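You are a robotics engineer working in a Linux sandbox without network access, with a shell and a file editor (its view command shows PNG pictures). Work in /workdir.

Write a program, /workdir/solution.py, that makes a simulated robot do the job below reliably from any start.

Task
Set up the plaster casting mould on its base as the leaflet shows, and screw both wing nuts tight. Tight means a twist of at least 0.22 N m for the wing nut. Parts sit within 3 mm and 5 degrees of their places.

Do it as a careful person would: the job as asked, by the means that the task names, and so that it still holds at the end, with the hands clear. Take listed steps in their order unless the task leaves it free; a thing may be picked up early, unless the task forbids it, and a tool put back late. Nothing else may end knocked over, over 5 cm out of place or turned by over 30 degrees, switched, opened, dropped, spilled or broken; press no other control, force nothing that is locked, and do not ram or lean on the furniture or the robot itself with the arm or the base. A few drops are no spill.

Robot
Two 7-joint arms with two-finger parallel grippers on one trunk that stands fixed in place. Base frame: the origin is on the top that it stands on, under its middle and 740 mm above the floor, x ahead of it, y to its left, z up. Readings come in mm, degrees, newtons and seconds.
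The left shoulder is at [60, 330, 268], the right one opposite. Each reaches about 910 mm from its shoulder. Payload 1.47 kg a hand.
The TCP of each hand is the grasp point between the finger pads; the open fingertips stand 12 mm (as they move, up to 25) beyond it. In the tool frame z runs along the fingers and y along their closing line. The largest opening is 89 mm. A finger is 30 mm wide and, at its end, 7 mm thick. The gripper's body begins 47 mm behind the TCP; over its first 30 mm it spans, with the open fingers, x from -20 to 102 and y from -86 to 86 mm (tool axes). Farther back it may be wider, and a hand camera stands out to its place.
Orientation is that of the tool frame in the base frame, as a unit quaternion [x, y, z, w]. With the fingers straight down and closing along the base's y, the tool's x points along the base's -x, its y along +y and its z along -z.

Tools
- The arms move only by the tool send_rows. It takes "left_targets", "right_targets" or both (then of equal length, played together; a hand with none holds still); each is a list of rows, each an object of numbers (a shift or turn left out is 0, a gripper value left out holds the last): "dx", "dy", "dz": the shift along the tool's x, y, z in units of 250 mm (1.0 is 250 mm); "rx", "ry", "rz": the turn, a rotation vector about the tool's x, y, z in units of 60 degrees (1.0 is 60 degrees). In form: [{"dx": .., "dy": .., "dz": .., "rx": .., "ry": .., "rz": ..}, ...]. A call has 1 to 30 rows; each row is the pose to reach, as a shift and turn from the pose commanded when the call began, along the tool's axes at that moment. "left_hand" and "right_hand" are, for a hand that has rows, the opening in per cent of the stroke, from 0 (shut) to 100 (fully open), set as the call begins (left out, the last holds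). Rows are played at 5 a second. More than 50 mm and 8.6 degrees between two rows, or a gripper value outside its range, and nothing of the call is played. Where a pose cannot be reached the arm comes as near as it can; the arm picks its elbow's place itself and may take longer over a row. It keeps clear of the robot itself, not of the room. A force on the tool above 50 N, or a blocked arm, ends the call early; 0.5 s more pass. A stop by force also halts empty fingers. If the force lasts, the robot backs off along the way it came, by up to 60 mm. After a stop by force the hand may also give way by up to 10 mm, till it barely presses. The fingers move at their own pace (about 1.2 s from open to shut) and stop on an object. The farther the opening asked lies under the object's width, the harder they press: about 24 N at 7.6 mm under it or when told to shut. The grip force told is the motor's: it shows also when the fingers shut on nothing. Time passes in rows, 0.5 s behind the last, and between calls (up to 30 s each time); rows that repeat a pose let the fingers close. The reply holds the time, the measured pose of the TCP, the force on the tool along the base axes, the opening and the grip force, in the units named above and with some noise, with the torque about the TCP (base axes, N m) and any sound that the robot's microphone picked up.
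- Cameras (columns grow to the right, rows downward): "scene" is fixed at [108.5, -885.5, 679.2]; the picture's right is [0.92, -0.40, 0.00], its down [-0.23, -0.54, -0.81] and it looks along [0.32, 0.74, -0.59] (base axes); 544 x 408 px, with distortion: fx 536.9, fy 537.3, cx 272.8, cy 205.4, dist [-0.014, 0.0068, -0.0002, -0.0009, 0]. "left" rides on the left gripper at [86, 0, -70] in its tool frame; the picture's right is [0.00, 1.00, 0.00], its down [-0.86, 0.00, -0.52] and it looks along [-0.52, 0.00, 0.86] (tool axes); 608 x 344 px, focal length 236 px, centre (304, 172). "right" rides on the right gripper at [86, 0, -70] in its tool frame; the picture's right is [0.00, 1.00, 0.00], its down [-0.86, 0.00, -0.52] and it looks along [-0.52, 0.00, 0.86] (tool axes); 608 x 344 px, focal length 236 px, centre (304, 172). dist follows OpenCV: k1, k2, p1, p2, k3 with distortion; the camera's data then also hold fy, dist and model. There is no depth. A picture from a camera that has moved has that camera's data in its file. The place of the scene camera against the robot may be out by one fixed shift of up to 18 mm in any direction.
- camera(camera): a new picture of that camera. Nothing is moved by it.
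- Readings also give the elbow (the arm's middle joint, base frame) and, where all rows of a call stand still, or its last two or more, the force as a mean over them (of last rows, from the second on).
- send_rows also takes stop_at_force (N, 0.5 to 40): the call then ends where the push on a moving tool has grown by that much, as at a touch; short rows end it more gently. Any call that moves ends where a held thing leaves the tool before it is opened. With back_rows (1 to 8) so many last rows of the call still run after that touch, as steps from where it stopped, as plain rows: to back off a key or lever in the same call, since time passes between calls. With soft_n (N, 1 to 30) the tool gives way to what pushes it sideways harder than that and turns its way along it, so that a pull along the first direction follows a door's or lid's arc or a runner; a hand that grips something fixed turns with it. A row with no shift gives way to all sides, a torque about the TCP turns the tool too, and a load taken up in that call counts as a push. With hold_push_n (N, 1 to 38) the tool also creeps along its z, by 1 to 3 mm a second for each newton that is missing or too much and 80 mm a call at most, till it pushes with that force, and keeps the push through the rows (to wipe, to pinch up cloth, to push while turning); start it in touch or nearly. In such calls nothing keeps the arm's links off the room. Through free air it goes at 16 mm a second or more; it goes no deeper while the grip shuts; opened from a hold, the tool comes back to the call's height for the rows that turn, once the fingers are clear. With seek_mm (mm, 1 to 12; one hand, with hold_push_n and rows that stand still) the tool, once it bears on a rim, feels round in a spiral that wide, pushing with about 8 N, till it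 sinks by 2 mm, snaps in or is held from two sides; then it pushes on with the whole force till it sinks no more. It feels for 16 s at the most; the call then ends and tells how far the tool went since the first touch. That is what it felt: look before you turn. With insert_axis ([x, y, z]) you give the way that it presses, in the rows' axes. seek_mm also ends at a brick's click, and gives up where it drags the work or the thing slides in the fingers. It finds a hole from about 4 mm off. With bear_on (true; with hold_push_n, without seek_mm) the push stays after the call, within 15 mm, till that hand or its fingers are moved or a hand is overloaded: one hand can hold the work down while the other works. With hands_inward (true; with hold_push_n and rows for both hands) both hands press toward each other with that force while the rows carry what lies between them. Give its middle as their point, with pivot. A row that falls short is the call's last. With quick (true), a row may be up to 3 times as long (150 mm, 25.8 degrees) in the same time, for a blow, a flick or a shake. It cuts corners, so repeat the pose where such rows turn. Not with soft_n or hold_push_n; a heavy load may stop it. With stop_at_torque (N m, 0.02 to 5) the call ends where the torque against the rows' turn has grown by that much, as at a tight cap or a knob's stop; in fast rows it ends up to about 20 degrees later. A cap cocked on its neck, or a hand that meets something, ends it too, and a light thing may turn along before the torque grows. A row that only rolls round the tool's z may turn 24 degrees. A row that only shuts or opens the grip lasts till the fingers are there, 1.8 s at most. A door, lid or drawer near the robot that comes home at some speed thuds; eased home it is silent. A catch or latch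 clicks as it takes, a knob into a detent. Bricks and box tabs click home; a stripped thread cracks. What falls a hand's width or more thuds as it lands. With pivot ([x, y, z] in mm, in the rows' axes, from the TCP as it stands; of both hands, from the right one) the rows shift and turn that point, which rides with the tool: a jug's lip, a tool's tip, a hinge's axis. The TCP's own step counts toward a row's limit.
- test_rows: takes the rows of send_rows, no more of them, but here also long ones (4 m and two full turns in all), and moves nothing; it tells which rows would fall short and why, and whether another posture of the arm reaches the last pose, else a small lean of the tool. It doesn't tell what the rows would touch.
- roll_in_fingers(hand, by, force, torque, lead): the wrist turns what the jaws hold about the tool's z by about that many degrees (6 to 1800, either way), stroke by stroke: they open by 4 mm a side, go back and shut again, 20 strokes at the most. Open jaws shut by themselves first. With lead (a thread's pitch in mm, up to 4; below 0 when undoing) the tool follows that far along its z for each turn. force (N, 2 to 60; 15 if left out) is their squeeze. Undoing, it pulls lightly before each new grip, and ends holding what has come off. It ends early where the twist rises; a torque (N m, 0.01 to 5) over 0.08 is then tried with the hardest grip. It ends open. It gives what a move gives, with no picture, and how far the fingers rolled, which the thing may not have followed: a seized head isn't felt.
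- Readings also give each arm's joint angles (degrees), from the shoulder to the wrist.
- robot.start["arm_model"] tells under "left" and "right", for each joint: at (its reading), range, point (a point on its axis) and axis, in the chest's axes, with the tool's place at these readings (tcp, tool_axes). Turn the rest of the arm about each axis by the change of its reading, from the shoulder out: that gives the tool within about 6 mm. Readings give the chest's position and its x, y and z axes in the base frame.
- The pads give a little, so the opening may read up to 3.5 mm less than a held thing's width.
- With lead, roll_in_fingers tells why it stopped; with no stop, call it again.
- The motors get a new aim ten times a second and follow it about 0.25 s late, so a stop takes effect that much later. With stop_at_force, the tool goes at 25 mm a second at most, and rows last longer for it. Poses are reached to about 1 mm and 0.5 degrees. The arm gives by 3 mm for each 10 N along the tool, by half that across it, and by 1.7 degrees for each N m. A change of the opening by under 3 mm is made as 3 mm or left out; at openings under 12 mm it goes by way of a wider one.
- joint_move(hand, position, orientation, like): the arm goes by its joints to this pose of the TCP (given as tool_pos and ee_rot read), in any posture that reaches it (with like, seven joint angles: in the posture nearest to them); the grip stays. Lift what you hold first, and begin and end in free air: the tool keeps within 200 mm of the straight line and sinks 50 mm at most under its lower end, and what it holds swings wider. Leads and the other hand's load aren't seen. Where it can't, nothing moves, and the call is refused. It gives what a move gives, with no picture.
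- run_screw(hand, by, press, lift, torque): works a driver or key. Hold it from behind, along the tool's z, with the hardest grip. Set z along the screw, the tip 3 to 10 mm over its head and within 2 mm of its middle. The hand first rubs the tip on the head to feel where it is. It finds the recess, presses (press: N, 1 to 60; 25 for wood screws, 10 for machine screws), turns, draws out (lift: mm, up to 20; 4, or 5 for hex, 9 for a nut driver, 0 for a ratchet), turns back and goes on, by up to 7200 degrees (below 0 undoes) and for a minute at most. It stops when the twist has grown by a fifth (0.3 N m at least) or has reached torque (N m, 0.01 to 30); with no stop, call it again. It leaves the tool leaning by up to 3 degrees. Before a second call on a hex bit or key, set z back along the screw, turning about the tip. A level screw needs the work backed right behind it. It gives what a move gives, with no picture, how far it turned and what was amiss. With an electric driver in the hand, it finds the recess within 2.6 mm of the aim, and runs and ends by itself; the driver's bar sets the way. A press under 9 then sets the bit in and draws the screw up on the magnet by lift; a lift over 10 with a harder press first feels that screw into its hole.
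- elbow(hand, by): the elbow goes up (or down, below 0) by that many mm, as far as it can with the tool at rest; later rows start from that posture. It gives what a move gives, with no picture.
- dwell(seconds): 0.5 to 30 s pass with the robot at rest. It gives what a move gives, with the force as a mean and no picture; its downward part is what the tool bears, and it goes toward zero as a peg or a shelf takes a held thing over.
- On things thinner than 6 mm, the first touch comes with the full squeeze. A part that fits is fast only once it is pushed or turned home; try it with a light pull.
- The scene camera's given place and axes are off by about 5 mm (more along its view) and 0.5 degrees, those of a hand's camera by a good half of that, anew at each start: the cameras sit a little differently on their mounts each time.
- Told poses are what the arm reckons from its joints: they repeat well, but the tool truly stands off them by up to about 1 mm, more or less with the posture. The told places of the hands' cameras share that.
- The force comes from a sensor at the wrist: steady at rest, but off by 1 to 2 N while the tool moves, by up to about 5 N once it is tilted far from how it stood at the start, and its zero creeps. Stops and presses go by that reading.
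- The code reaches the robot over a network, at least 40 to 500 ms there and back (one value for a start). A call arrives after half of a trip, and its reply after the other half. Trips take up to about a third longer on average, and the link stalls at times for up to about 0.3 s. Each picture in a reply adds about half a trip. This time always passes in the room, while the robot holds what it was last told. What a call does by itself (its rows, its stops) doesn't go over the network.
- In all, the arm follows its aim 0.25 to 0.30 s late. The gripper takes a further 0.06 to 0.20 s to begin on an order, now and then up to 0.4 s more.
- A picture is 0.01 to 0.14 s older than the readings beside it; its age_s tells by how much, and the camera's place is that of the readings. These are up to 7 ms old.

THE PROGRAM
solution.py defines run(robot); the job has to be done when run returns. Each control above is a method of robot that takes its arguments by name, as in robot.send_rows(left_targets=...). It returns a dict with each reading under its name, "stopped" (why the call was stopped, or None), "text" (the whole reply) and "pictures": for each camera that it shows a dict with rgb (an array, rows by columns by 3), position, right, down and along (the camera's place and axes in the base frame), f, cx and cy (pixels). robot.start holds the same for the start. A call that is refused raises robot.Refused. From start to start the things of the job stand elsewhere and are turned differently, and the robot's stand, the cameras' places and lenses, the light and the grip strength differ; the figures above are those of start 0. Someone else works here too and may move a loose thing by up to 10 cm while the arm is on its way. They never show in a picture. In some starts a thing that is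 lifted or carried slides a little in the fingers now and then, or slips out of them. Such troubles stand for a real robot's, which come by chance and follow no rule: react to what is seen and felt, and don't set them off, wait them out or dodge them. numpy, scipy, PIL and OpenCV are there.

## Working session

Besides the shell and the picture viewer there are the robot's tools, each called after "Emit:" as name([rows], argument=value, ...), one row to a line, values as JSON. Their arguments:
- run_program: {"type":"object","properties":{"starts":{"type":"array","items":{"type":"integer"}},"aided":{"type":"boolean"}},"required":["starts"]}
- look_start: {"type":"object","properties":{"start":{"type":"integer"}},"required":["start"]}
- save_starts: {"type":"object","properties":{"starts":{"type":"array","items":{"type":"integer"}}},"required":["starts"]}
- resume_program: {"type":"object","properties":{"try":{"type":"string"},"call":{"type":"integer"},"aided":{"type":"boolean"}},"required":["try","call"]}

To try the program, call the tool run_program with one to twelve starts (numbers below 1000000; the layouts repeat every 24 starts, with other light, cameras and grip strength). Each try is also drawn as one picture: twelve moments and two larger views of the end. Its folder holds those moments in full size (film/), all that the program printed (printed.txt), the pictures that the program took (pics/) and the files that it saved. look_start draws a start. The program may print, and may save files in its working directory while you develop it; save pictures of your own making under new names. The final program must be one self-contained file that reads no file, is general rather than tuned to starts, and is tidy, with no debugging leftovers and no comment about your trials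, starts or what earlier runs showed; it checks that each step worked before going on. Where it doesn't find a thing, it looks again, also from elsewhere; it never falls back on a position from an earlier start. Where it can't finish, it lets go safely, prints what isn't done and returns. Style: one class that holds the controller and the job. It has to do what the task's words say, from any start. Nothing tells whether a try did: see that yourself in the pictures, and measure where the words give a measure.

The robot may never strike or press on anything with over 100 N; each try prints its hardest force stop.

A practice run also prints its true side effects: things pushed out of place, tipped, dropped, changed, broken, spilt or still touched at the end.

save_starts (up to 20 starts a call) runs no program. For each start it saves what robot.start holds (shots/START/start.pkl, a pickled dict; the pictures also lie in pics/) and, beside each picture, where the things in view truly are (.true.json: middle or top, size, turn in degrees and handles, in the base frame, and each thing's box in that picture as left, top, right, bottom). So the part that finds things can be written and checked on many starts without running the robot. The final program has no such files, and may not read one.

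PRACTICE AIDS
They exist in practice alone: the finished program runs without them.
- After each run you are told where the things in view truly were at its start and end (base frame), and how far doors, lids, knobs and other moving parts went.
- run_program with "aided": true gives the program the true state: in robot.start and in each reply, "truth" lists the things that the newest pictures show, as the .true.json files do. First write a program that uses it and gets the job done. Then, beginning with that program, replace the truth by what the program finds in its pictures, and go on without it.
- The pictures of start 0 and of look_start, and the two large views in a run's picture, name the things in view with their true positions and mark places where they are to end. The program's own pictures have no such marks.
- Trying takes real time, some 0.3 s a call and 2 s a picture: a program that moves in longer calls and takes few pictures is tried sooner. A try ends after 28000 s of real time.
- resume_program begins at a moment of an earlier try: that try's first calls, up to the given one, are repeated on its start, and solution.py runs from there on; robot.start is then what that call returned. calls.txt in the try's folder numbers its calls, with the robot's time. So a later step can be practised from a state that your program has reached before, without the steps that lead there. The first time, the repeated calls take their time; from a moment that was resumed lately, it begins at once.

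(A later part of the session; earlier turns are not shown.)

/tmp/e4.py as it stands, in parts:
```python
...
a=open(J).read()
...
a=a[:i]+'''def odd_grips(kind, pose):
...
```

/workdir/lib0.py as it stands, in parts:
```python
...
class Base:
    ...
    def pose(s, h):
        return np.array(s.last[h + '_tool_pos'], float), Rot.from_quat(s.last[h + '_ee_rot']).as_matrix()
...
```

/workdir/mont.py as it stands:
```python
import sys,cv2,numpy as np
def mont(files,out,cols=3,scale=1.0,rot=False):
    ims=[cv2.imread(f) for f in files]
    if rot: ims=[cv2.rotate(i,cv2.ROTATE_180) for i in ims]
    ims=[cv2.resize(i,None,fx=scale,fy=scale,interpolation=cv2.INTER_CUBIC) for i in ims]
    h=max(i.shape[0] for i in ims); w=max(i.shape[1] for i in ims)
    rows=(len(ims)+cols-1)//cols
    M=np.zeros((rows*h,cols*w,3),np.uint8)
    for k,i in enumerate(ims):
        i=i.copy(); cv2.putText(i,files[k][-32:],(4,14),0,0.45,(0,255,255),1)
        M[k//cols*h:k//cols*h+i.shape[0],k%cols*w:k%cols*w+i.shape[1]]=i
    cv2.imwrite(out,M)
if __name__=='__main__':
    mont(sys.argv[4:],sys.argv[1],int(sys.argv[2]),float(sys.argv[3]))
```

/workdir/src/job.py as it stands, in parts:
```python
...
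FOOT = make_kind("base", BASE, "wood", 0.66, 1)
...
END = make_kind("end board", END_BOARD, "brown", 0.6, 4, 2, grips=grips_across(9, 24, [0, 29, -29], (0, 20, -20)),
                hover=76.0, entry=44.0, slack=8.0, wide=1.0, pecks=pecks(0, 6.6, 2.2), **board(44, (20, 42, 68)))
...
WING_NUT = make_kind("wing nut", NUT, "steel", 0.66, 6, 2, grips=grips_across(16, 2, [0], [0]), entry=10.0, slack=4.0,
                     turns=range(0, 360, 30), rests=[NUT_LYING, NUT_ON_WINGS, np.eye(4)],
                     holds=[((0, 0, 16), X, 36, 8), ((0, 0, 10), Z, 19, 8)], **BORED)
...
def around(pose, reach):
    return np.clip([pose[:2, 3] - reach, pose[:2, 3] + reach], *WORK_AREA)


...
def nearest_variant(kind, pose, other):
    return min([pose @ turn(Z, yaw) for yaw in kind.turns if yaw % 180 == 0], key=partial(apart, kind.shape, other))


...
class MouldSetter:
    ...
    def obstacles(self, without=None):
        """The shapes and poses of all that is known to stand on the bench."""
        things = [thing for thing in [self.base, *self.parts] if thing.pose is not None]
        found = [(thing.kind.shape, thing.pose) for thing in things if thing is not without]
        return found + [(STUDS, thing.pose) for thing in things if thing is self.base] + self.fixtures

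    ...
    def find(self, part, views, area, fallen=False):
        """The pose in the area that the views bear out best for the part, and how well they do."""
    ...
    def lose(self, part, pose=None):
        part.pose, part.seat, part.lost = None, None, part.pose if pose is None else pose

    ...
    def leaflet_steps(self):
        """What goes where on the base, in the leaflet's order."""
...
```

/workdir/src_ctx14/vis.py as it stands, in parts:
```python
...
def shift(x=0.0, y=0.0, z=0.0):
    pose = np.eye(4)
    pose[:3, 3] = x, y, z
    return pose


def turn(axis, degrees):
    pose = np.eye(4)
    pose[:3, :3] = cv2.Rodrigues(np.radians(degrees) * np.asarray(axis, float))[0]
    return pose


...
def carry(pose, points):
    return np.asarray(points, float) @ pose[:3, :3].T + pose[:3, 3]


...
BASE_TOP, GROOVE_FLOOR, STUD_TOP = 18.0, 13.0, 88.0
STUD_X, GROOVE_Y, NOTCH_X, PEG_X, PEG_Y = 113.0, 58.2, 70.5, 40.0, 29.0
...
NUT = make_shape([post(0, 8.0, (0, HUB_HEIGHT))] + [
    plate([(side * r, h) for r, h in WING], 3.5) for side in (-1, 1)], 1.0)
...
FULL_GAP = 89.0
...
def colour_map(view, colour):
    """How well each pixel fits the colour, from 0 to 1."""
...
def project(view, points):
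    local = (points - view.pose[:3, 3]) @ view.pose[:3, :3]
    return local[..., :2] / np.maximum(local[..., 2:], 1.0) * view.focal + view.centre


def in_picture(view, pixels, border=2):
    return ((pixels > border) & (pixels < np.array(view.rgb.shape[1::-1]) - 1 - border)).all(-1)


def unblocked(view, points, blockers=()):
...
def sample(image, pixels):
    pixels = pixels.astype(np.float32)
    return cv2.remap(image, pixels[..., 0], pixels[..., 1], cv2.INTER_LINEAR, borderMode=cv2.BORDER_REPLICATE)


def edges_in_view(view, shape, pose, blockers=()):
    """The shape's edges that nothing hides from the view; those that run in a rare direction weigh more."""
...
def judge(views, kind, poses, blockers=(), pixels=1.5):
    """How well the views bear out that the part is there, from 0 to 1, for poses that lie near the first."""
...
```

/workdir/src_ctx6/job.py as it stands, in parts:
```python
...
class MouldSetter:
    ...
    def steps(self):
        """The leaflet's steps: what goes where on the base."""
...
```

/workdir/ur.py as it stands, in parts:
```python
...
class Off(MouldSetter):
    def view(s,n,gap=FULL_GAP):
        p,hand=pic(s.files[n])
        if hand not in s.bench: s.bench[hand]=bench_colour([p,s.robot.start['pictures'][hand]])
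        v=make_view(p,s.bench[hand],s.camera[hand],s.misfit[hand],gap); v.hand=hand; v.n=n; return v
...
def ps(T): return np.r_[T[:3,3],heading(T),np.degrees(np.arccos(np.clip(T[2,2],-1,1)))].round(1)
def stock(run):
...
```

```bash
cd /workdir
ls runs/065_start525/pics | grep png | tr '\n' ' '; echo; cat ur.py | head -40
```

```text
000_left.png 000_right.png 000_scene.png 004_left.png 006_left.png 009_left.png 013_right.png 015_right.png 018_right.png 021_right.png 025_right.png 028_right.png 034_left.png 038_left.png 042_left.png 049_left.png 052_left.png 060_left.png 063_left.png 070_left.png 076_left.png 079_left.png 087_left.png 090_left.png 093_left.png 099_left.png 105_left.png 107_left.png 116_left.png 118_left.png 123_left.png 130_left.png 137_right.png 139_right.png 147_right.png 150_right.png 159_right.png 170_right.png 176_right.png 178_right.png 186_right.png 188_right.png 198_right.png 209_right.png 214_left.png 217_left.png 219_left.png 223_right.png 225_right.png 228_right.png 231_right.png 233_right.png 235_right.png 237_right.png 239_right.png 241_right.png 246_right.png 249_right.png 251_right.png 253_right.png 255_right.png 257_right.png 260_right.png 265_right.png 267_right.png 274_right.png 277_right.png 283_right.png 287_right.png 289_right.png 291_right.png 294_right.png 296_right.png 302_right.png 307_right.png 309_right.png 316_right.png 318_right.png 323_right.png 327_right.png 331_right.png 335_right.png 339_right.png 344_right.png 357_right.png 359_right.png 361_right.png 363_right.png 365_right.png 368_right.png 372_right.png 374_right.png 378_right.png 380_right.png 383_right.png 385_right.png 387_right.png 389_right.png 391_right.png 394_right.png 396_right.png 398_right.png 404_right.png 406_right.png 410_left.png 412_left.png 414_left.png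 417_right.png 419_right.png 421_right.png 423_right.png 426_right.png 428_right.png 430_right.png 432_right.png 434_right.png 438_left.png 440_left.png 442_left.png 445_right.png 447_right.png 449_right.png 451_right.png 453_right.png 455_right.png 457_right.png 460_right.png 462_right.png 465_left.png 467_left.png 469_left.png 473_right.png 475_right.png 477_right.png 479_right.png 481_right.png 483_right.png 485_right.png 487_right.png 489_right.png 493_left.png 495_left.png 497_left.png 500_right.png 502_right.png 504_right.png 506_right.png 508_right.png 511_right.png 513_right.png 515_right.png 517_right.png 520_left.png 522_left.png 524_left.png 527_right.png 530_right.png 532_right.png 534_right.png 536_right.png 538_right.png 540_right.png 542_right.png 544_right.png 548_left.png 550_left.png 552_left.png 555_right.png 557_right.png 559_right.png 561_right.png 563_right.png 565_right.png 567_right.png 569_right.png 571_right.png 575_left.png 577_left.png 579_left.png 582_right.png 584_right.png 586_right.png 588_right.png 590_right.png 592_right.png 594_right.png 596_right.png 598_right.png 602_left.png 604_left.png 606_left.png 609_right.png 611_right.png 613_right.png 615_right.png 617_right.png 619_right.png 621_right.png 623_right.png 625_right.png 629_left.png 631_left.png 633_left.png 636_right.png 638_right.png 640_right.png 642_right.png 644_right.png 646_right.png 648_right.png 650_right.png 652_right.png 656_left.png 658_left.png 660_left.png 663_right.png 665_right.png 667_right.png 669_right.png 671_right.png 673_right.png 675_right.png 677_right.png 679_right.png 684_right.png 687_right.png 689_right.png 691_right.png 693_right.png 695_right.png 697_right.png 700_left.png 702_left.png 704_left.png 707_right.png 709_right.png 711_right.png 714_right.png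 716_right.png 718_right.png 720_right.png 722_right.png 724_right.png 726_right.png 728_right.png 730_right.png 732_right.png 734_right.png 736_right.png 739_left.png 741_left.png 744_left.png 747_right.png 749_right.png 751_right.png 753_right.png 755_right.png 757_right.png 759_right.png 761_right.png 763_right.png 765_right.png 767_right.png 769_right.png 771_right.png 773_right.png 775_right.png 779_left.png 781_left.png 783_left.png 786_right.png 788_right.png 790_right.png 792_right.png 794_right.png 796_right.png 798_right.png 800_right.png 802_right.png 807_left.png 810_right.png 812_right.png 815_right.png 817_right.png 823_right.png 825_right.png 829_left.png 831_left.png 833_left.png 836_right.png 838_right.png 840_right.png 842_right.png 844_right.png 846_right.png 848_right.png 858_right.png 861_right.png 863_right.png 865_right.png 867_right.png 877_right.png 879_right.png 882_left.png 884_left.png 886_left.png 889_right.png 891_right.png 893_right.png 895_right.png 897_right.png 899_right.png 901_right.png 903_right.png 905_right.png 
"""offline helper for runs without a log: job after take_stock, and views by picture number"""
import pickle, json, glob, os, sys, types
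import numpy as np, cv2
src=''.join(open(f'/workdir/src/{p}.py').read() for p in ('vis','arm','job'))
exec(compile(src,'sol','exec'),globals())
np.set_printoptions(precision=2,suppress=True,linewidth=200)
def pics(run):
    fs=[f for f in glob.glob(f'runs/{run}/pics/*.png') if not os.path.basename(f).startswith('000')]
    return {int(os.path.basename(f).split('_')[0]):f for f in sorted(fs,key=lambda f:int(os.path.basename(f).split('_')[0]))}
def pic(f):
    d=json.load(open(f[:-4]+'.json')); d['rgb']=cv2.imread(f)[...,::-1].copy(); return d,f[:-4].split('_')[-1]
class Off(MouldSetter):
    def view(s,n,gap=FULL_GAP):
        p,hand=pic(s.files[n])
        if hand not in s.bench: s.bench[hand]=bench_colour([p,s.robot.start['pictures'][hand]])
        v=make_view(p,s.bench[hand],s.camera[hand],s.misfit[hand],gap); v.hand=hand; v.n=n; return v
    def views(s,a,b,gap=FULL_GAP): return [s.view(n,gap) for n in s.files if a<=n<=b]
    def look_at(s,hand,*a,**k):
        n=s.queue[0]
        if hand not in s.files[n]: return []
        return [s.view(s.queue.pop(0))]
    def note(s,what,*a):
        if what=='find' and s.loud:
            part,poses,scores=a
            for i in np.argsort(scores)[::-1][:s.loud]: print('   ',part.kind.name,ps(poses[i]),'%.2f'%scores[i])
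def ps(T): return np.r_[T[:3,3],heading(T),np.degrees(np.arccos(np.clip(T[2,2],-1,1)))].round(1)
def stock(run):
    start=pickle.load(open('shots/%s/start.pkl'%run.split('start')[1],'rb'))
    job=Off(Record(start=start)); job.files=pics(run); job.queue=list(job.files); job.loud=0
    c='/tmp/stock_%s.pk'%run
    names={id(v):k for k,v in globals().items() if k.isupper() and isinstance(v,Record)}
    if not os.path.exists(c):
        job.take_stock()
        pickle.dump((job.misfit,job.bench,[p.pose for p in [job.base,*job.parts]],[(names[id(a)],b) for a,b in job.fixtures]),open(c,'wb'))
    job.misfit,job.bench,poses,fx=pickle.load(open(c,'rb'))
    for p,(p.pose,) in zip([job.base,*job.parts],[(q,) for q in poses]): pass
    job.fixtures=[(globals()[a],b) for a,b in fx]; job.overview=[job.view(n) for n in list(job.files)[:6]]
    job.steps=job.leaflet_steps(); return job
```

View /workdir/runs/065_start525/film.png

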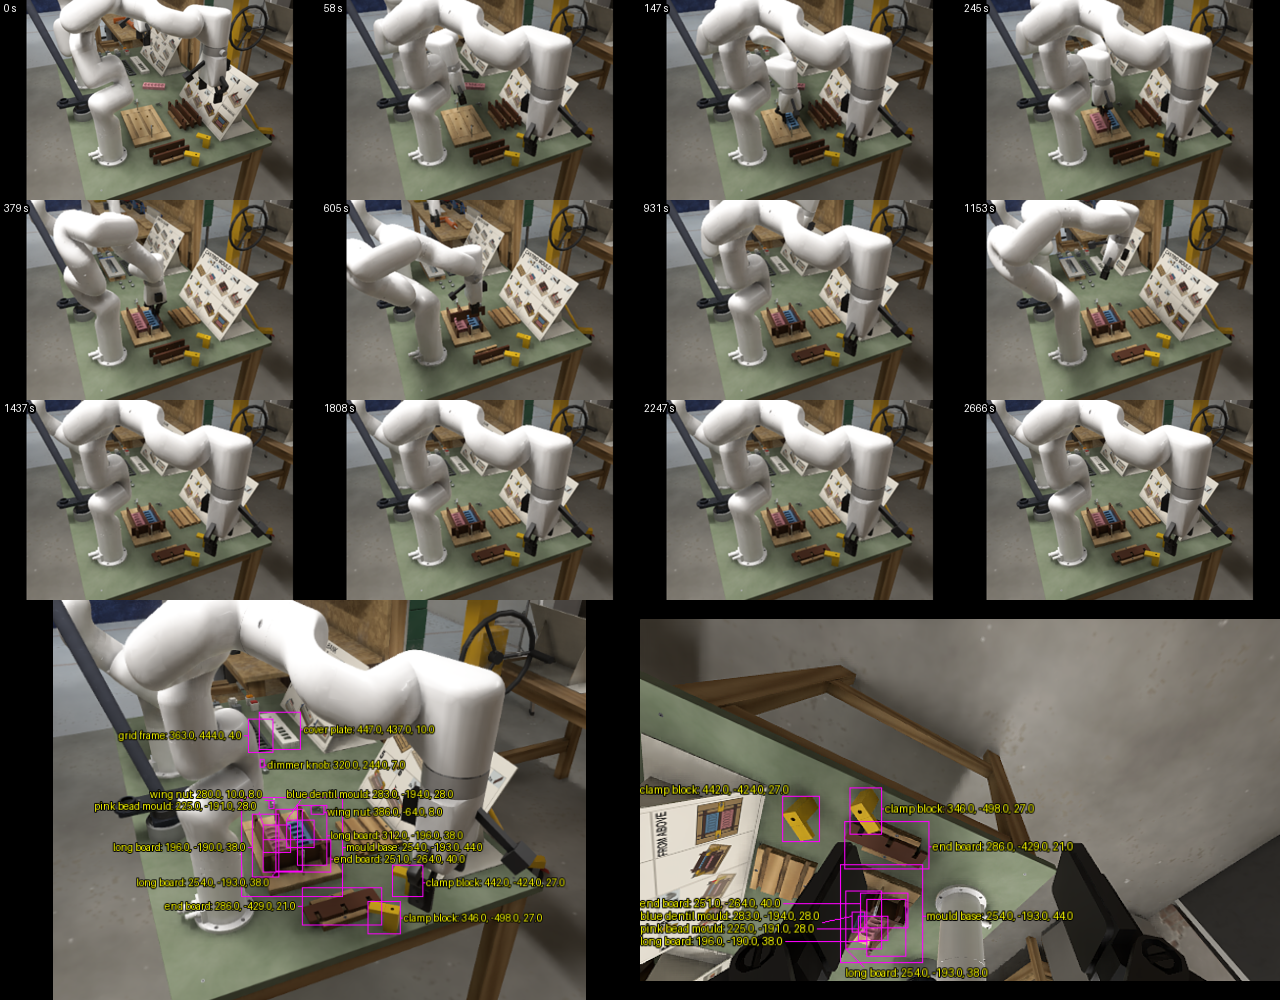

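```bash
cd /workdir; P=runs/065_start525/pics; python mont.py v/a.png 3 0.7 $P/{209,246,265,267,274,277,283,287,307,309,316,318,323,327,344}_right.png; sed -n 205,410p runs/065_start525/calls.txt | awk '{printf "%s:%s:%s ", $1,int($2),substr($4,1,4)}'
```

```text
205:489:came 206:515:send 207:519:join 208:520:test 209:520:came 210:523:join 211:525:send 212:525:came 213:529:join 214:529:came 215:532:join 216:532:came 217:534:join 218:535:came 219:537:join 220:538:came 221:544:join 222:544:came 223:572:send 224:574:join 225:575:test 226:575:came 227:581:send 228:582:came 229:583:send 230:587:send 231:589:send 232:591:send 233:598:join 234:599:test 235:599:came 236:604:send 237:605:came 238:609:send 239:613:send 240:617:send 241:618:send 242:619:send 243:620:came 244:623:send 245:626:join 246:628:send 247:629:came 248:632:join 249:633:came 250:635:join 251:635:came 252:637:join 253:638:came 254:640:join 255:640:came 256:641:test 257:644:join 258:648:join 259:648:came 260:680:send 261:683:join 262:683:test 263:684:came 264:690:send 265:690:came 266:692:send 267:696:send 268:698:send 269:700:send 270:701:join 271:702:test 272:702:came 273:708:send 274:708:came 275:713:send 276:714:send 277:716:send 278:716:came 279:720:send 280:722:send 281:723:send 282:724:came 283:728:send 284:730:send 285:731:send 286:731:came 287:736:send 288:737:send 289:739:send 290:739:came 291:743:send 292:745:send 293:746:send 294:747:came 295:751:send 296:753:send 297:754:send 298:754:came 299:759:send 300:761:send 301:762:send 302:763:send 303:765:join 304:769:send 305:772:send 306:773:send 307:775:send 308:777:send 309:779:join 310:781:send 311:782:came 312:785:join 313:785:came 314:788:join 315:788:came 316:790:join 317:791:came 318:793:join 319:793:came 320:796:join 321:796:came 322:807:send 323:813:join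 324:813:test 325:814:came 326:820:send 327:821:came 328:823:send 329:830:join 330:832:send 331:832:came 332:836:join 333:837:came 334:839:join 335:839:came 336:842:join 337:842:came 338:848:join 339:848:came 340:851:join 341:852:came 342:879:join 343:879:came 344:883:join 345:884:came 346:886:join 347:886:came 348:888:join 349:889:came 350:890:test 351:892:join 352:893:join 353:894:came 354:899:join 355:899:came 356:926:join 357:931:join 358:931:came 359:934:join 360:935:came 361:941:join 362:941:came 363:945:join 364:948:join 365:948:came 366:951:join 367:951:came 368:953:join 369:953:came 370:976:join 371:976:came 372:980:join 373:981:came 374:983:join 375:983:came 376:986:join 377:986:came 378:989:join 379:989:came 380:995:join 381:995:came 382:1027:join 383:1032:join 384:1032:came 385:1035:join 386:1035:came 387:1041:join 388:1042:came 389:1045:join 390:1049:join 391:1049:came 392:1052:join 393:1052:came 394:1054:join 395:1054:came 396:1076:join 397:1076:came 398:1080:join 399:1080:came 400:1083:join 401:1083:came 402:1086:join 403:1086:came 404:1092:join 405:1092:came 406:1095:join 407:1096:came 408:1127:join 409:1131:join 410:1131:came 
```

View /workdir/v/a.png

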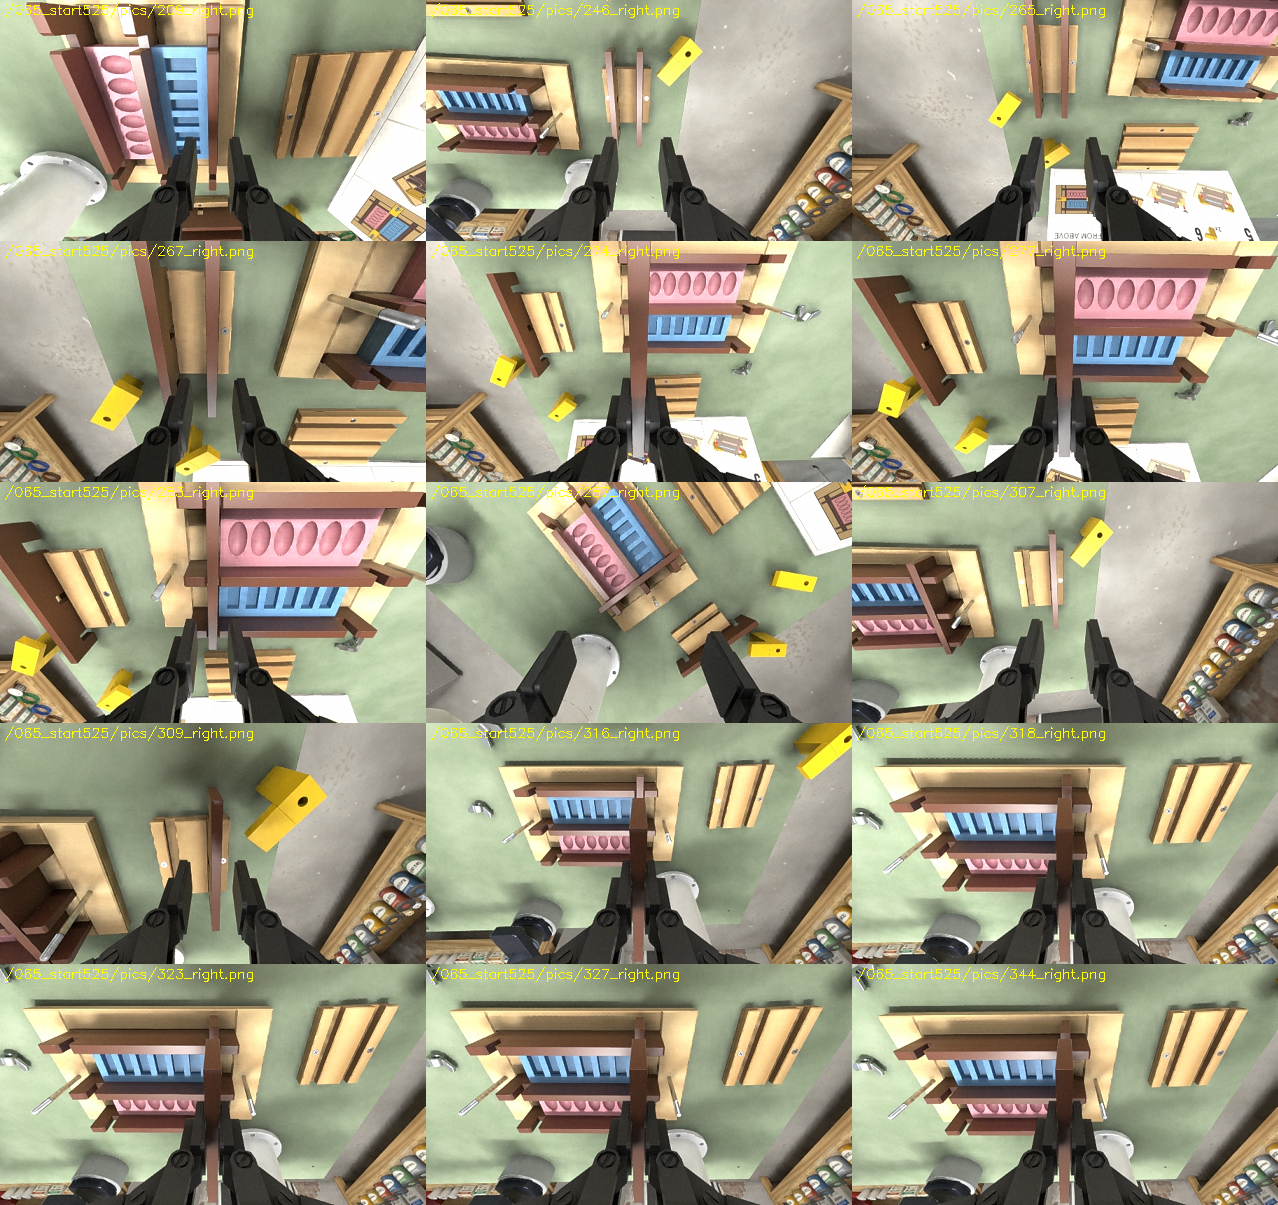

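Emit:
save_starts(starts=[525,528])

```text
shots/525: start.pkl, pics/000_scene.true.json, pics/000_right.true.json, pics/000_left.true.json
shots/528: start.pkl, pics/000_scene.true.json, pics/000_right.true.json, pics/000_left.true.json
```

```bash
cd /workdir; cat u7.py | head -30; grep -n "note(" src/job.py | head -20; cat build.py
```

```text
from ur import *
job=stock('048_start7301')
names={id(v):k for k,v in globals().items() if k.isupper() and isinstance(v,Record)}
blue=job.parts[1]
for tag,lost in (('a',shift(150,40,150)@turn(Z,90)),('b',job.base.pose@job.steps[0][2])):
    job.lose(blue,lost)
    pickle.dump(dict(parts=[(p.pose,p.seat,p.lost) for p in [job.base,*job.parts]],misfit=job.misfit,bench=job.bench,camera=job.camera,aim=None,parked=set(),load=None,
      fixtures=[(names[id(a)],b) for a,b in job.fixtures],start=job.robot.start,overview=[{k:v for k,v in vars(v).items() if k!='maps'} for v in job.overview]),open('data/state_7301%s.pk'%tag,'wb'))
324:        self.note("find", part, poses, scores)
351:        self.note("follow", part, better)
373:        self.note("inspect", seated, scores)
564:        self.note("held", load, view)
706:            self.note("firm", self.load, short())
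712:        self.note("peck", self.load, short())
718:                    self.note("seek", self.load, short())
726:                self.note("wiggle", self.load, short())
785:        self.note("confirm", part, inverse(wanted) @ pose, sharp)
807:        self.note("twist", hand, np.array(readings))
851:            self.note("stroke", hand)
979:    def note(self, *what):
import re, sys
parts=['vis','arm','job']+sys.argv[1:]
text=''.join(open(f'src/{p}.py').read() for p in parts)
if len(sys.argv)==1:
    text=text.replace('\n    def note(self, *what):\n        pass\n','')
    text=re.sub(r'^ *self\.note\(.*\n','',text,flags=re.M)
open('solution.py','w').write(text)
```

```bash
cd /workdir; cat > u8.py <<'EOF'
from ur import *
job=stock('065_start525')
for p in [job.base,*job.parts]: print(p.kind.name, None if p.pose is None else ps(p.pose))
print([ps(p) for s,p in job.fixtures])
print(job.bench)
job.loud=4
e=[p for p in job.parts if p.kind is END]
print('pic 246'); v=job.view(246,31)
for p in e: job.find(p,[v],around(p.pose,150)) if p.pose is not None else None
EOF
python u8.py; python mont.py v/a.png 2 1.0 runs/065_start525/pics/{246,283,287,307}_right.png runs/065_start525/pics/{378,380,417,421}_right.png
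```

```text
base [ 253.  -192.8    0.    87.5    0. ]
pink mould [431.9 125.7   0.1 151.2   0. ]
blue mould [160.5  77.4   0.1 175.8   0. ]
long board [ 457.3 -214.7    6.    89.9    0. ]
long board [ 497.1 -214.7    6.    90.5    0. ]
long board [ 417.3 -214.6    6.    90.1    0. ]
end board None
end board None
clamp [ 452.6 -435.7   -0.   129.9    0. ]
clamp None
wing nut [394.2 -57.2   8.1 -54.7  90. ]
wing nut [ 289.5    7.6    8.1 -108.2   90. ]
[array([ 530., -228.,    0.,    0.,    0.]), array([530., 438.,   0.,   0.,   0.]), array([ 457.3, -214.7,    0. ,   89.9,    0. ]), array([ 497.1, -214.7,    0. ,   90.5,    0. ]), array([ 417.3, -214.6,    0. ,   90.1,    0. ])]
{'left': (np.float32(-0.079852104), np.float32(-0.1933775)), 'right': (np.float32(-0.08445239), np.float32(-0.1892147))}
pic 246
```

View /workdir/v/a.png

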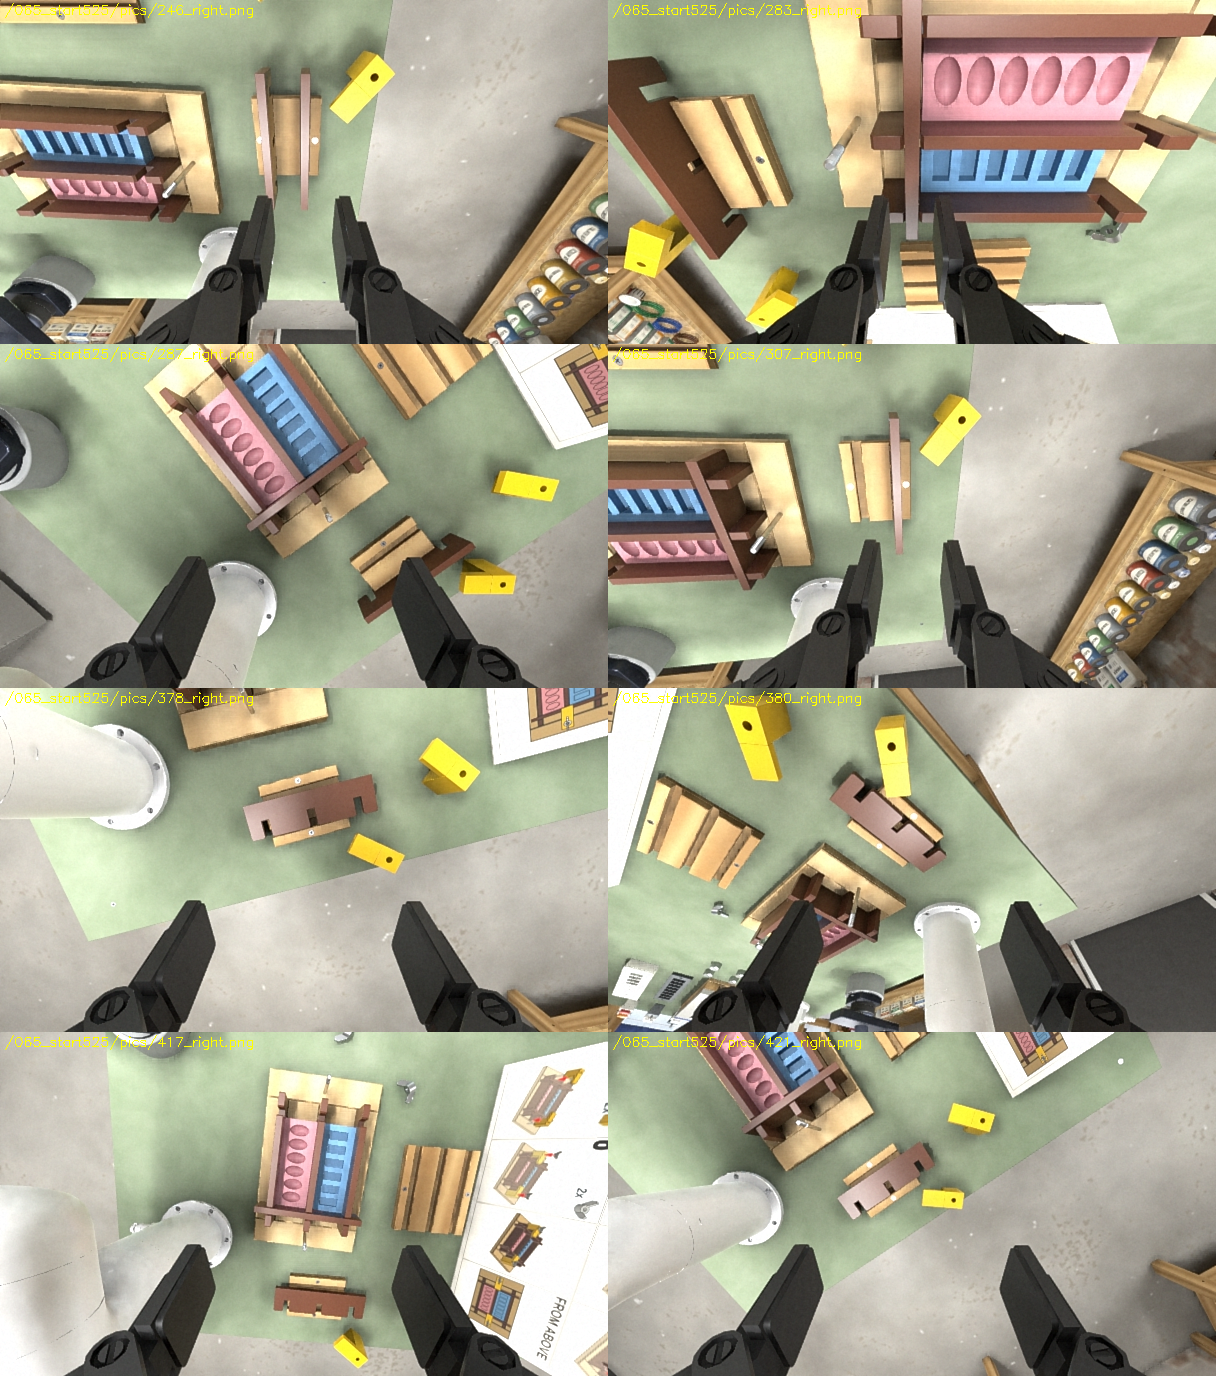

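```bash
cd /workdir; cat > u9.py <<'EOF'
from ur import *
job=stock('065_start525')
def tones(n,pose,pts,gap=FULL_GAP,tag=''):
    v=job.view(n,gap); P=carry(pose,pts); px=project(v,P); ok=in_picture(v,px)&unblocked(v,P)
    t=np.array([sample(np.float32(a),px[None])[0] for a in v.tones]+[sample(colour_map(v,c),px[None])[0] for c in ('varnish','brown')])
    print(n,tag)
    for name,row in zip(('red','blue','b+r/2','bright','varn','brown'),t): print('   ',name,row[ok].round(2))
top=np.array([[x,0,44] for x in range(-70,71,20)],float)
for n in (13,15,18,246,307):
    for y in (-404,-446):
        if n==307 and y==-404: continue
        tones(n,shift(280,y,6),top,31 if n>100 else FULL_GAP,y)
seat=job.base.pose@shift(-NOTCH_X,0,BASE_TOP)@turn(Z,90)
tones(283,seat,top,23,'seat')
flat=np.array([[x,0,0] for x in range(-70,71,20)],float)
for n in (378,380,421): tones(n,shift(286,-425,25.5),flat,tag='flat')
im=[]
for n in (13,15,18):
    v=job.view(n); im.append(np.hstack([v.rgb[...,::-1],255*np.dstack([colour_map(v,c) for c in ('varnish','brown','yellow')])]))
cv2.imwrite('v/a.png',np.vstack(im))
EOF
python u9.py
```

```text
13 -404
    red [0.49 0.49 0.49 0.47 0.47 0.48 0.49]
    blue [-0.05 -0.06 -0.05 -0.01 -0.03 -0.04 -0.05]
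    b+r/2 [0.19 0.18 0.2  0.22 0.2  0.2  0.2 ]
    bright [1.05 0.98 1.02 1.11 1.14 1.27 1.31]
    varn [1. 1. 1. 1. 1. 1. 1.]
    brown [1. 1. 1. 1. 1. 1. 1.]
13 -446
    red [0.52 0.5  0.48 0.49 0.49]
    blue [-0.07 -0.08 -0.04 -0.04 -0.05]
    b+r/2 [0.19 0.17 0.2  0.21 0.19]
    bright [0.95 0.97 1.01 1.12 1.25]
    varn [1.   0.93 1.   1.   1.  ]
    brown [1.   0.93 1.   1.   1.  ]
15 -404
    red [0.33]
    blue [0.1]
    b+r/2 [0.26]
    bright [1.55]
    varn [0.]
    brown [0.]
15 -446
    red [0.37 0.38]
    blue [0.06 0.05]
    b+r/2 [0.25 0.24]
    bright [1.42 1.39]
    varn [1. 1.]
    brown [1. 1.]
18 -404
    red [0.18 0.19 0.2  0.24 0.26 0.32 0.34 0.39]
    blue [0.16 0.16 0.15 0.13 0.12 0.1  0.08 0.06]
    b+r/2 [0.25 0.25 0.25 0.25 0.25 0.26 0.25 0.25]
    bright [2.09 2.1  2.   1.85 1.77 1.64 1.56 1.49]
    varn [0.   0.   0.   0.   0.   0.   0.   0.62]
    brown [0.   0.   0.   0.   0.   0.   0.   0.62]
18 -446
    red [0.16 0.16 0.19 0.23 0.27 0.3  0.34 0.38]
    blue [0.16 0.16 0.16 0.14 0.12 0.1  0.07 0.07]
    b+r/2 [0.24 0.24 0.25 0.26 0.26 0.25 0.24 0.26]
    bright [2.15 2.14 2.06 1.91 1.77 1.64 1.55 1.46]
    varn [0.   0.   0.   0.   0.   0.   0.01 0.87]
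    brown [0.   0.   0.   0.   0.   0.   0.01 0.87]
246 -404
    red [0.24 0.19 0.18 0.18 0.21 0.26]
    blue [0.15 0.15 0.16 0.16 0.15 0.14]
    b+r/2 [0.27 0.25 0.25 0.25 0.25 0.27]
    bright [1.86 2.04 2.12 2.03 1.85 1.61]
    varn [0. 0. 0. 0. 0. 0.]
    brown [0. 0. 0. 0. 0. 0.]
246 -446
    red [0.3  0.26 0.23 0.18 0.17 0.19 0.23 0.27]
    blue [0.11 0.13 0.15 0.15 0.16 0.16 0.15 0.13]
    b+r/2 [0.25 0.26 0.26 0.24 0.25 0.26 0.26 0.26]
    bright [1.59 1.73 1.91 2.08 2.1  1.94 1.75 1.56]
    varn [0.   0.   0.   0.   0.   0.   0.   0.02]
    brown [0.   0.   0.   0.   0.   0.   0.   0.02]
307 -446
    red [0.3  0.27 0.23 0.19 0.18 0.19 0.23 0.27]
    blue [0.11 0.13 0.14 0.15 0.16 0.16 0.15 0.13]
    b+r/2 [0.26 0.26 0.25 0.24 0.25 0.25 0.26 0.27]
    bright [1.58 1.76 1.92 2.09 2.14 2.03 1.84 1.66]
    varn [0. 0. 0. 0. 0. 0. 0. 0.]
    brown [0. 0. 0. 0. 0. 0. 0. 0.]
283 seat
    red [0.15 0.2  0.35 0.42 0.45 0.43 0.35]
    blue [ 0.17  0.15  0.08  0.04 -0.    0.03  0.08]
    b+r/2 [0.25 0.25 0.25 0.26 0.22 0.24 0.26]
    bright [1.4  1.23 1.27 1.2  1.11 1.3  1.5 ]
    varn [0.36 0.99 1.   1.   1.   1.   0.48]
    brown [0.36 0.99 1.   1.   1.   1.   0.48]
378 flat
    red [0.21 0.24 0.26 0.34 0.41 0.43 0.44 0.46]
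    blue [ 0.15  0.14  0.12  0.09  0.03  0.02 -0.   -0.01]
    b+r/2 [0.25 0.26 0.26 0.26 0.24 0.23 0.22 0.22]
    bright [1.9  1.72 1.52 1.18 1.06 1.1  1.17 1.19]
    varn [0.  0.  0.3 1.  1.  1.  1.  1. ]
    brown [0.  0.  0.3 1.  1.  1.  1.  1. ]
380 flat
    red [0.36 0.31 0.27 0.24 0.26 0.29 0.33 0.37]
    blue [0.08 0.11 0.13 0.13 0.13 0.12 0.11 0.07]
    b+r/2 [0.26 0.27 0.26 0.26 0.26 0.27 0.28 0.25]
    bright [1.25 1.44 1.66 1.71 1.71 1.55 1.48 1.41]
    varn [1.   0.96 0.   0.   0.   0.06 0.72 1.  ]
    brown [1.   0.96 0.   0.   0.   0.06 0.72 1.  ]
421 flat
    red [0.18 0.18 0.2  0.25 0.27 0.32 0.36 0.41]
    blue [0.16 0.16 0.15 0.14 0.13 0.1  0.07 0.05]
    b+r/2 [0.24 0.25 0.25 0.27 0.26 0.26 0.25 0.25]
    bright [1.94 1.97 1.9  1.71 1.49 1.28 1.18 1.17]
    varn [0.  0.  0.  0.  0.6 1.  1.  1. ]
    brown [0.  0.  0.  0.  0.6 1.  1.  1. ][ WARN:0@1.170] global loadsave.cpp:1063 imwrite_ Unsupported depth image for selected encoder is fallbacked to CV_8U.
```

View /workdir/v/a.png

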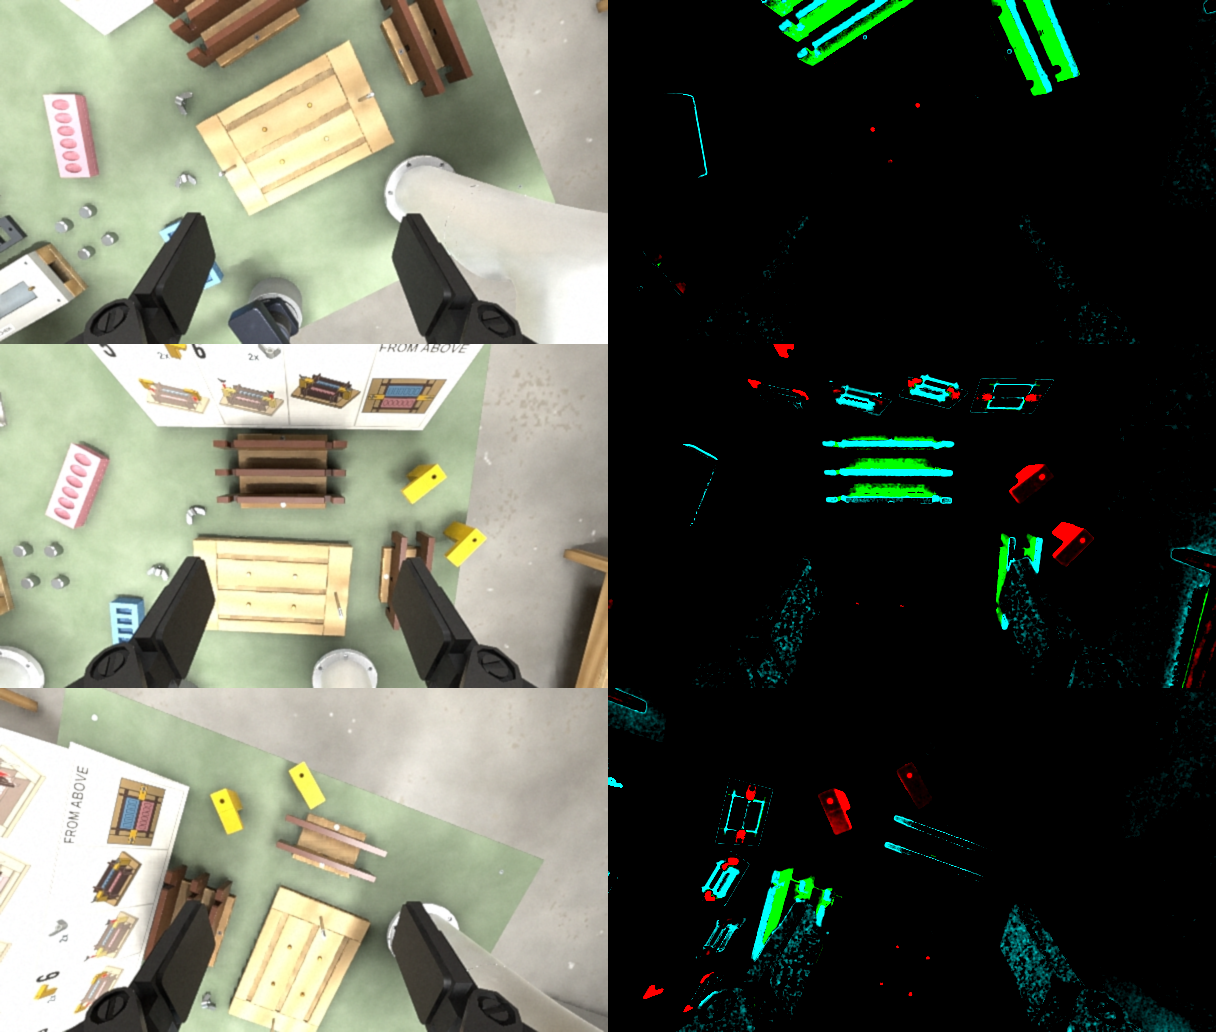

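```bash
cd /workdir; ls runs/065_start528/pics | grep png | sed 's/_right.png/R/;s/_left.png/L/' | awk '$1+0>270' | tr '\n' ' '; python mont.py v/a.png 3 0.7 $(ls runs/065_start528/pics/*.png | awk -F/ '$4+0>690' | awk 'NR%4==1' | head -15)
```

```text
274R 280R 282R 289R 291R 297R 302R 304R 316L 318L 320L 322L 324L 327L 332R 338L 340L 347L 354L 356L 358L 360L 362L 364L 369L 374L 376L 384L 386L 395R 398R 400R 408R 410R 515R 522L 527L 529L 535L 537L 539L 541L 547R 549R 555L 557L 559L 561L 563L 568L 570L 576L 578L 580L 582L 584L 589R 591R 597L 599L 601L 603L 607L 610L 617L 619L 627L 630L 632L 642L 644L 646L 648L 650L 652L 656L 658L 662L 664L 667L 669L 671L 673L 677L 680L 682L 684L 686L 688L 690L 695L 698L 700L 702L 704L 706L 708L 713L 716L 718L 720L 722L 724L 726L 730L 733L 735L 738L 740L 742L 744L 748L 751L 753L 755L 757L 759L 761L 766L 769L 771L 773L 775L 777L 779L 783L 785L 789L 791L 793L 795L 797L 799L 804L 807L 809L 811L 813L 815L 817L 821L 823L 827L 829L 831L 833L 835L 837L 842L 
```

View /workdir/v/a.png

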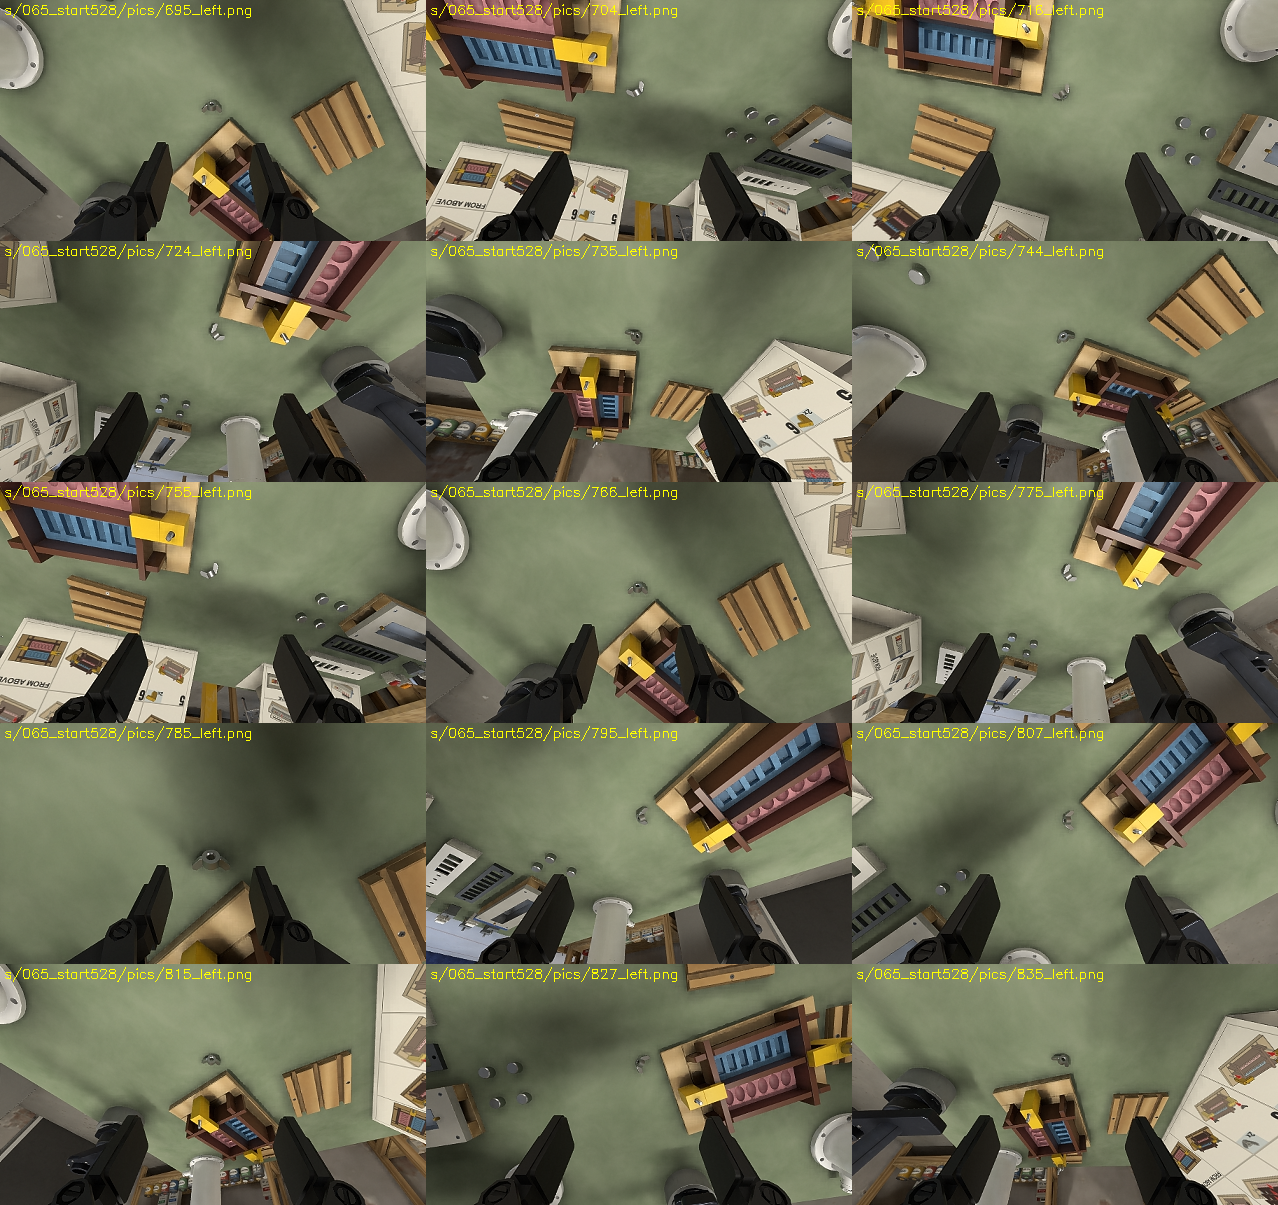

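```bash
cd /workdir; cat > u10.py <<'EOF'
from ur import *
job=stock('065_start528')
for p in [job.base,*job.parts]: print(p.kind.name, None if p.pose is None else ps(p.pose))
base=shift(245,-131,0)@turn(Z,-79); job.base.pose=nearest_variant(FOOT,base,job.base.pose)
job.steps=job.leaflet_steps()
free=list(job.parts)
for a,kind,seat in job.steps[:9]:
    p=[q for q in free if q.kind is kind][0]; free.remove(p) if False else free.pop([id(q) for q in free].index(id(p))); p.seat=seat; p.pose=job.base.pose@seat
nut=job.parts[-1]; job.parts[-2].pose=None
job.lose(nut,shift(289,54,100))
job.loud=4
views=job.views(680,690)
pose,score=job.find(nut,views,around(nut.lost,170),True)
print('search',ps(pose),score)
for n,gap in ((695,58),(713,58),(730,58),(748,58),(766,58),(783,58),(785,58),(804,58),(821,58),(823,58)):
    nut.pose=pose
    v=job.view(n,gap); print(n,'judge at search pose',judge([v],WING_NUT,[pose],job.obstacles(nut)).round(2), 'tool',ps(v.tool))
    job.loud=2
    job.find(nut,[v],around(pose,150))
im=[]
for n in (680,682,684,686,688,690,695,713,783,785):
    v=job.view(n,58); px=project(v,carry(pose,NUT.middle)).astype(int)
    def crop(a): return cv2.resize(a[px[1]-25:px[1]+25,px[0]-30:px[0]+30],None,fx=4,fy=4,interpolation=cv2.INTER_CUBIC)
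    a=crop(np.uint8(np.clip(v.rgb[...,::-1]*1.4,0,255))); b=crop(np.uint8(255*np.dstack([colour_map(v,'steel')]*3)))
    c=a.copy()
    for q in project(v,carry(pose,edges_in_view(v,NUT,pose)[0])): cv2.circle(c,tuple(((q-px+(30,25)+0.5)*4).astype(int)),1,(0,0,255),-1)
    im.append(np.vstack([a,c,b]))
cv2.imwrite('v/a.png',np.vstack([np.hstack(im[:5]),np.hstack(im[5:])]))
EOF
python u10.py
```

```text
base [ 243.8 -128.2    0.   101.3    0.1]
pink mould [373.7  97.9   0.1   2.7   0. ]
blue mould [120.9 146.2  -0.   24.8   0. ]
long board [ 417.  -116.     6.    89.9    0. ]
long board [ 456.9 -116.2    6.    90.     0. ]
long board [ 496.9 -116.5    6.    90.1    0. ]
end board [ 279.8 -304.2    6.     0.     0. ]
end board [ 279.7 -346.1    6.     0.1    0. ]
clamp [ 427.1 -386.6    0.    -7.9    0. ]
clamp [ 456.8 -299.5    0.1  -37.4    0. ]
wing nut [439.6 174.1   8.1  72.4  90. ]
wing nut [513.9 136.8   8.   71.6  90. ]
    wing nut [294.3  59.6  11.5 145.5 120.9] 0.89
    wing nut [294.2  59.6  11.5 -34.5 120.7] 0.89
    wing nut [294.2  59.6  12.  -35.1 121.1] 0.89
    wing nut [ 266.3 -241.9   72.6 -116.6    2.4] 0.82
search [294.3  59.6  11.5 145.5 120.9] 0.8892443220350703
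695 judge at search pose [0.46] tool [287.8  49.2 211.   54.6 164.8]
    wing nut [293.9  60.   11.9 -35.2 120.9] 0.44
    wing nut [293.9  59.8  11.6 -33.5 120.9] 0.43
713 judge at search pose [0.47] tool [288.2  49.4 210.3  54.5 165. ]
    wing nut [298.9  63.2   8.8 -36.7  92.4] 0.45
    wing nut [294.8  58.9  11.5 -36.  120.7] 0.42
730 judge at search pose [0.48] tool [288.   48.9 210.5  54.9 165.2]
    wing nut [296.5  62.3   8.1 -36.4  90.7] 0.44
    wing nut [294.3  59.3  11.7 -36.3 120.6] 0.43
748 judge at search pose [0.46] tool [288.4  49.3 210.7  54.5 164.9]
    wing nut [294.   59.7  11.5 -35.4 120.8] 0.44
    wing nut [294.2  59.7  12.  -34.2 121.1] 0.42
766 judge at search pose [0.49] tool [288.1  49.1 210.7  54.8 165.1]
    wing nut [292.5  54.   -0.  155.2   0. ] 0.45
    wing nut [294.5  59.3  11.5 -36.1 120.8] 0.45
783 judge at search pose [0.49] tool [287.6  48.6 210.7  55.1 164.9]
    wing nut [293.8  62.1  12.1 -31.3 120.8] 0.50
    wing nut [293.6  59.9  11.5 -35.7 120.8] 0.47
785 judge at search pose [0.38] tool [287.3  49.   63.8  54.7 164.9]
    wing nut [293.9  59.3  11.5 -35.  120.8] 0.36
    wing nut [290.9  55.5   0.  144.8   0. ] 0.36
804 judge at search pose [0.45] tool [287.9  48.6 210.7  54.1 164.8]
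    wing nut [294.4  59.6  12.  -36.6 121. ] 0.41
    wing nut [294.2  59.4  11.5 -36.  120.9] 0.41
821 judge at search pose [0.48] tool [287.6  47.6 210.3  54.5 164.8]
    wing nut [296.3  60.9  11.5 -35.3 120.5] 0.48
    wing nut [296.4  60.2  11.9 -39.4 121. ] 0.47
823 judge at search pose [0.38] tool [287.3  47.6  63.9  54.5 164.8]
    wing nut [294.1  59.2  11.5 -36.2 120.8] 0.37
    wing nut [296.   63.7   7.8 -37.   89.2] 0.35
```

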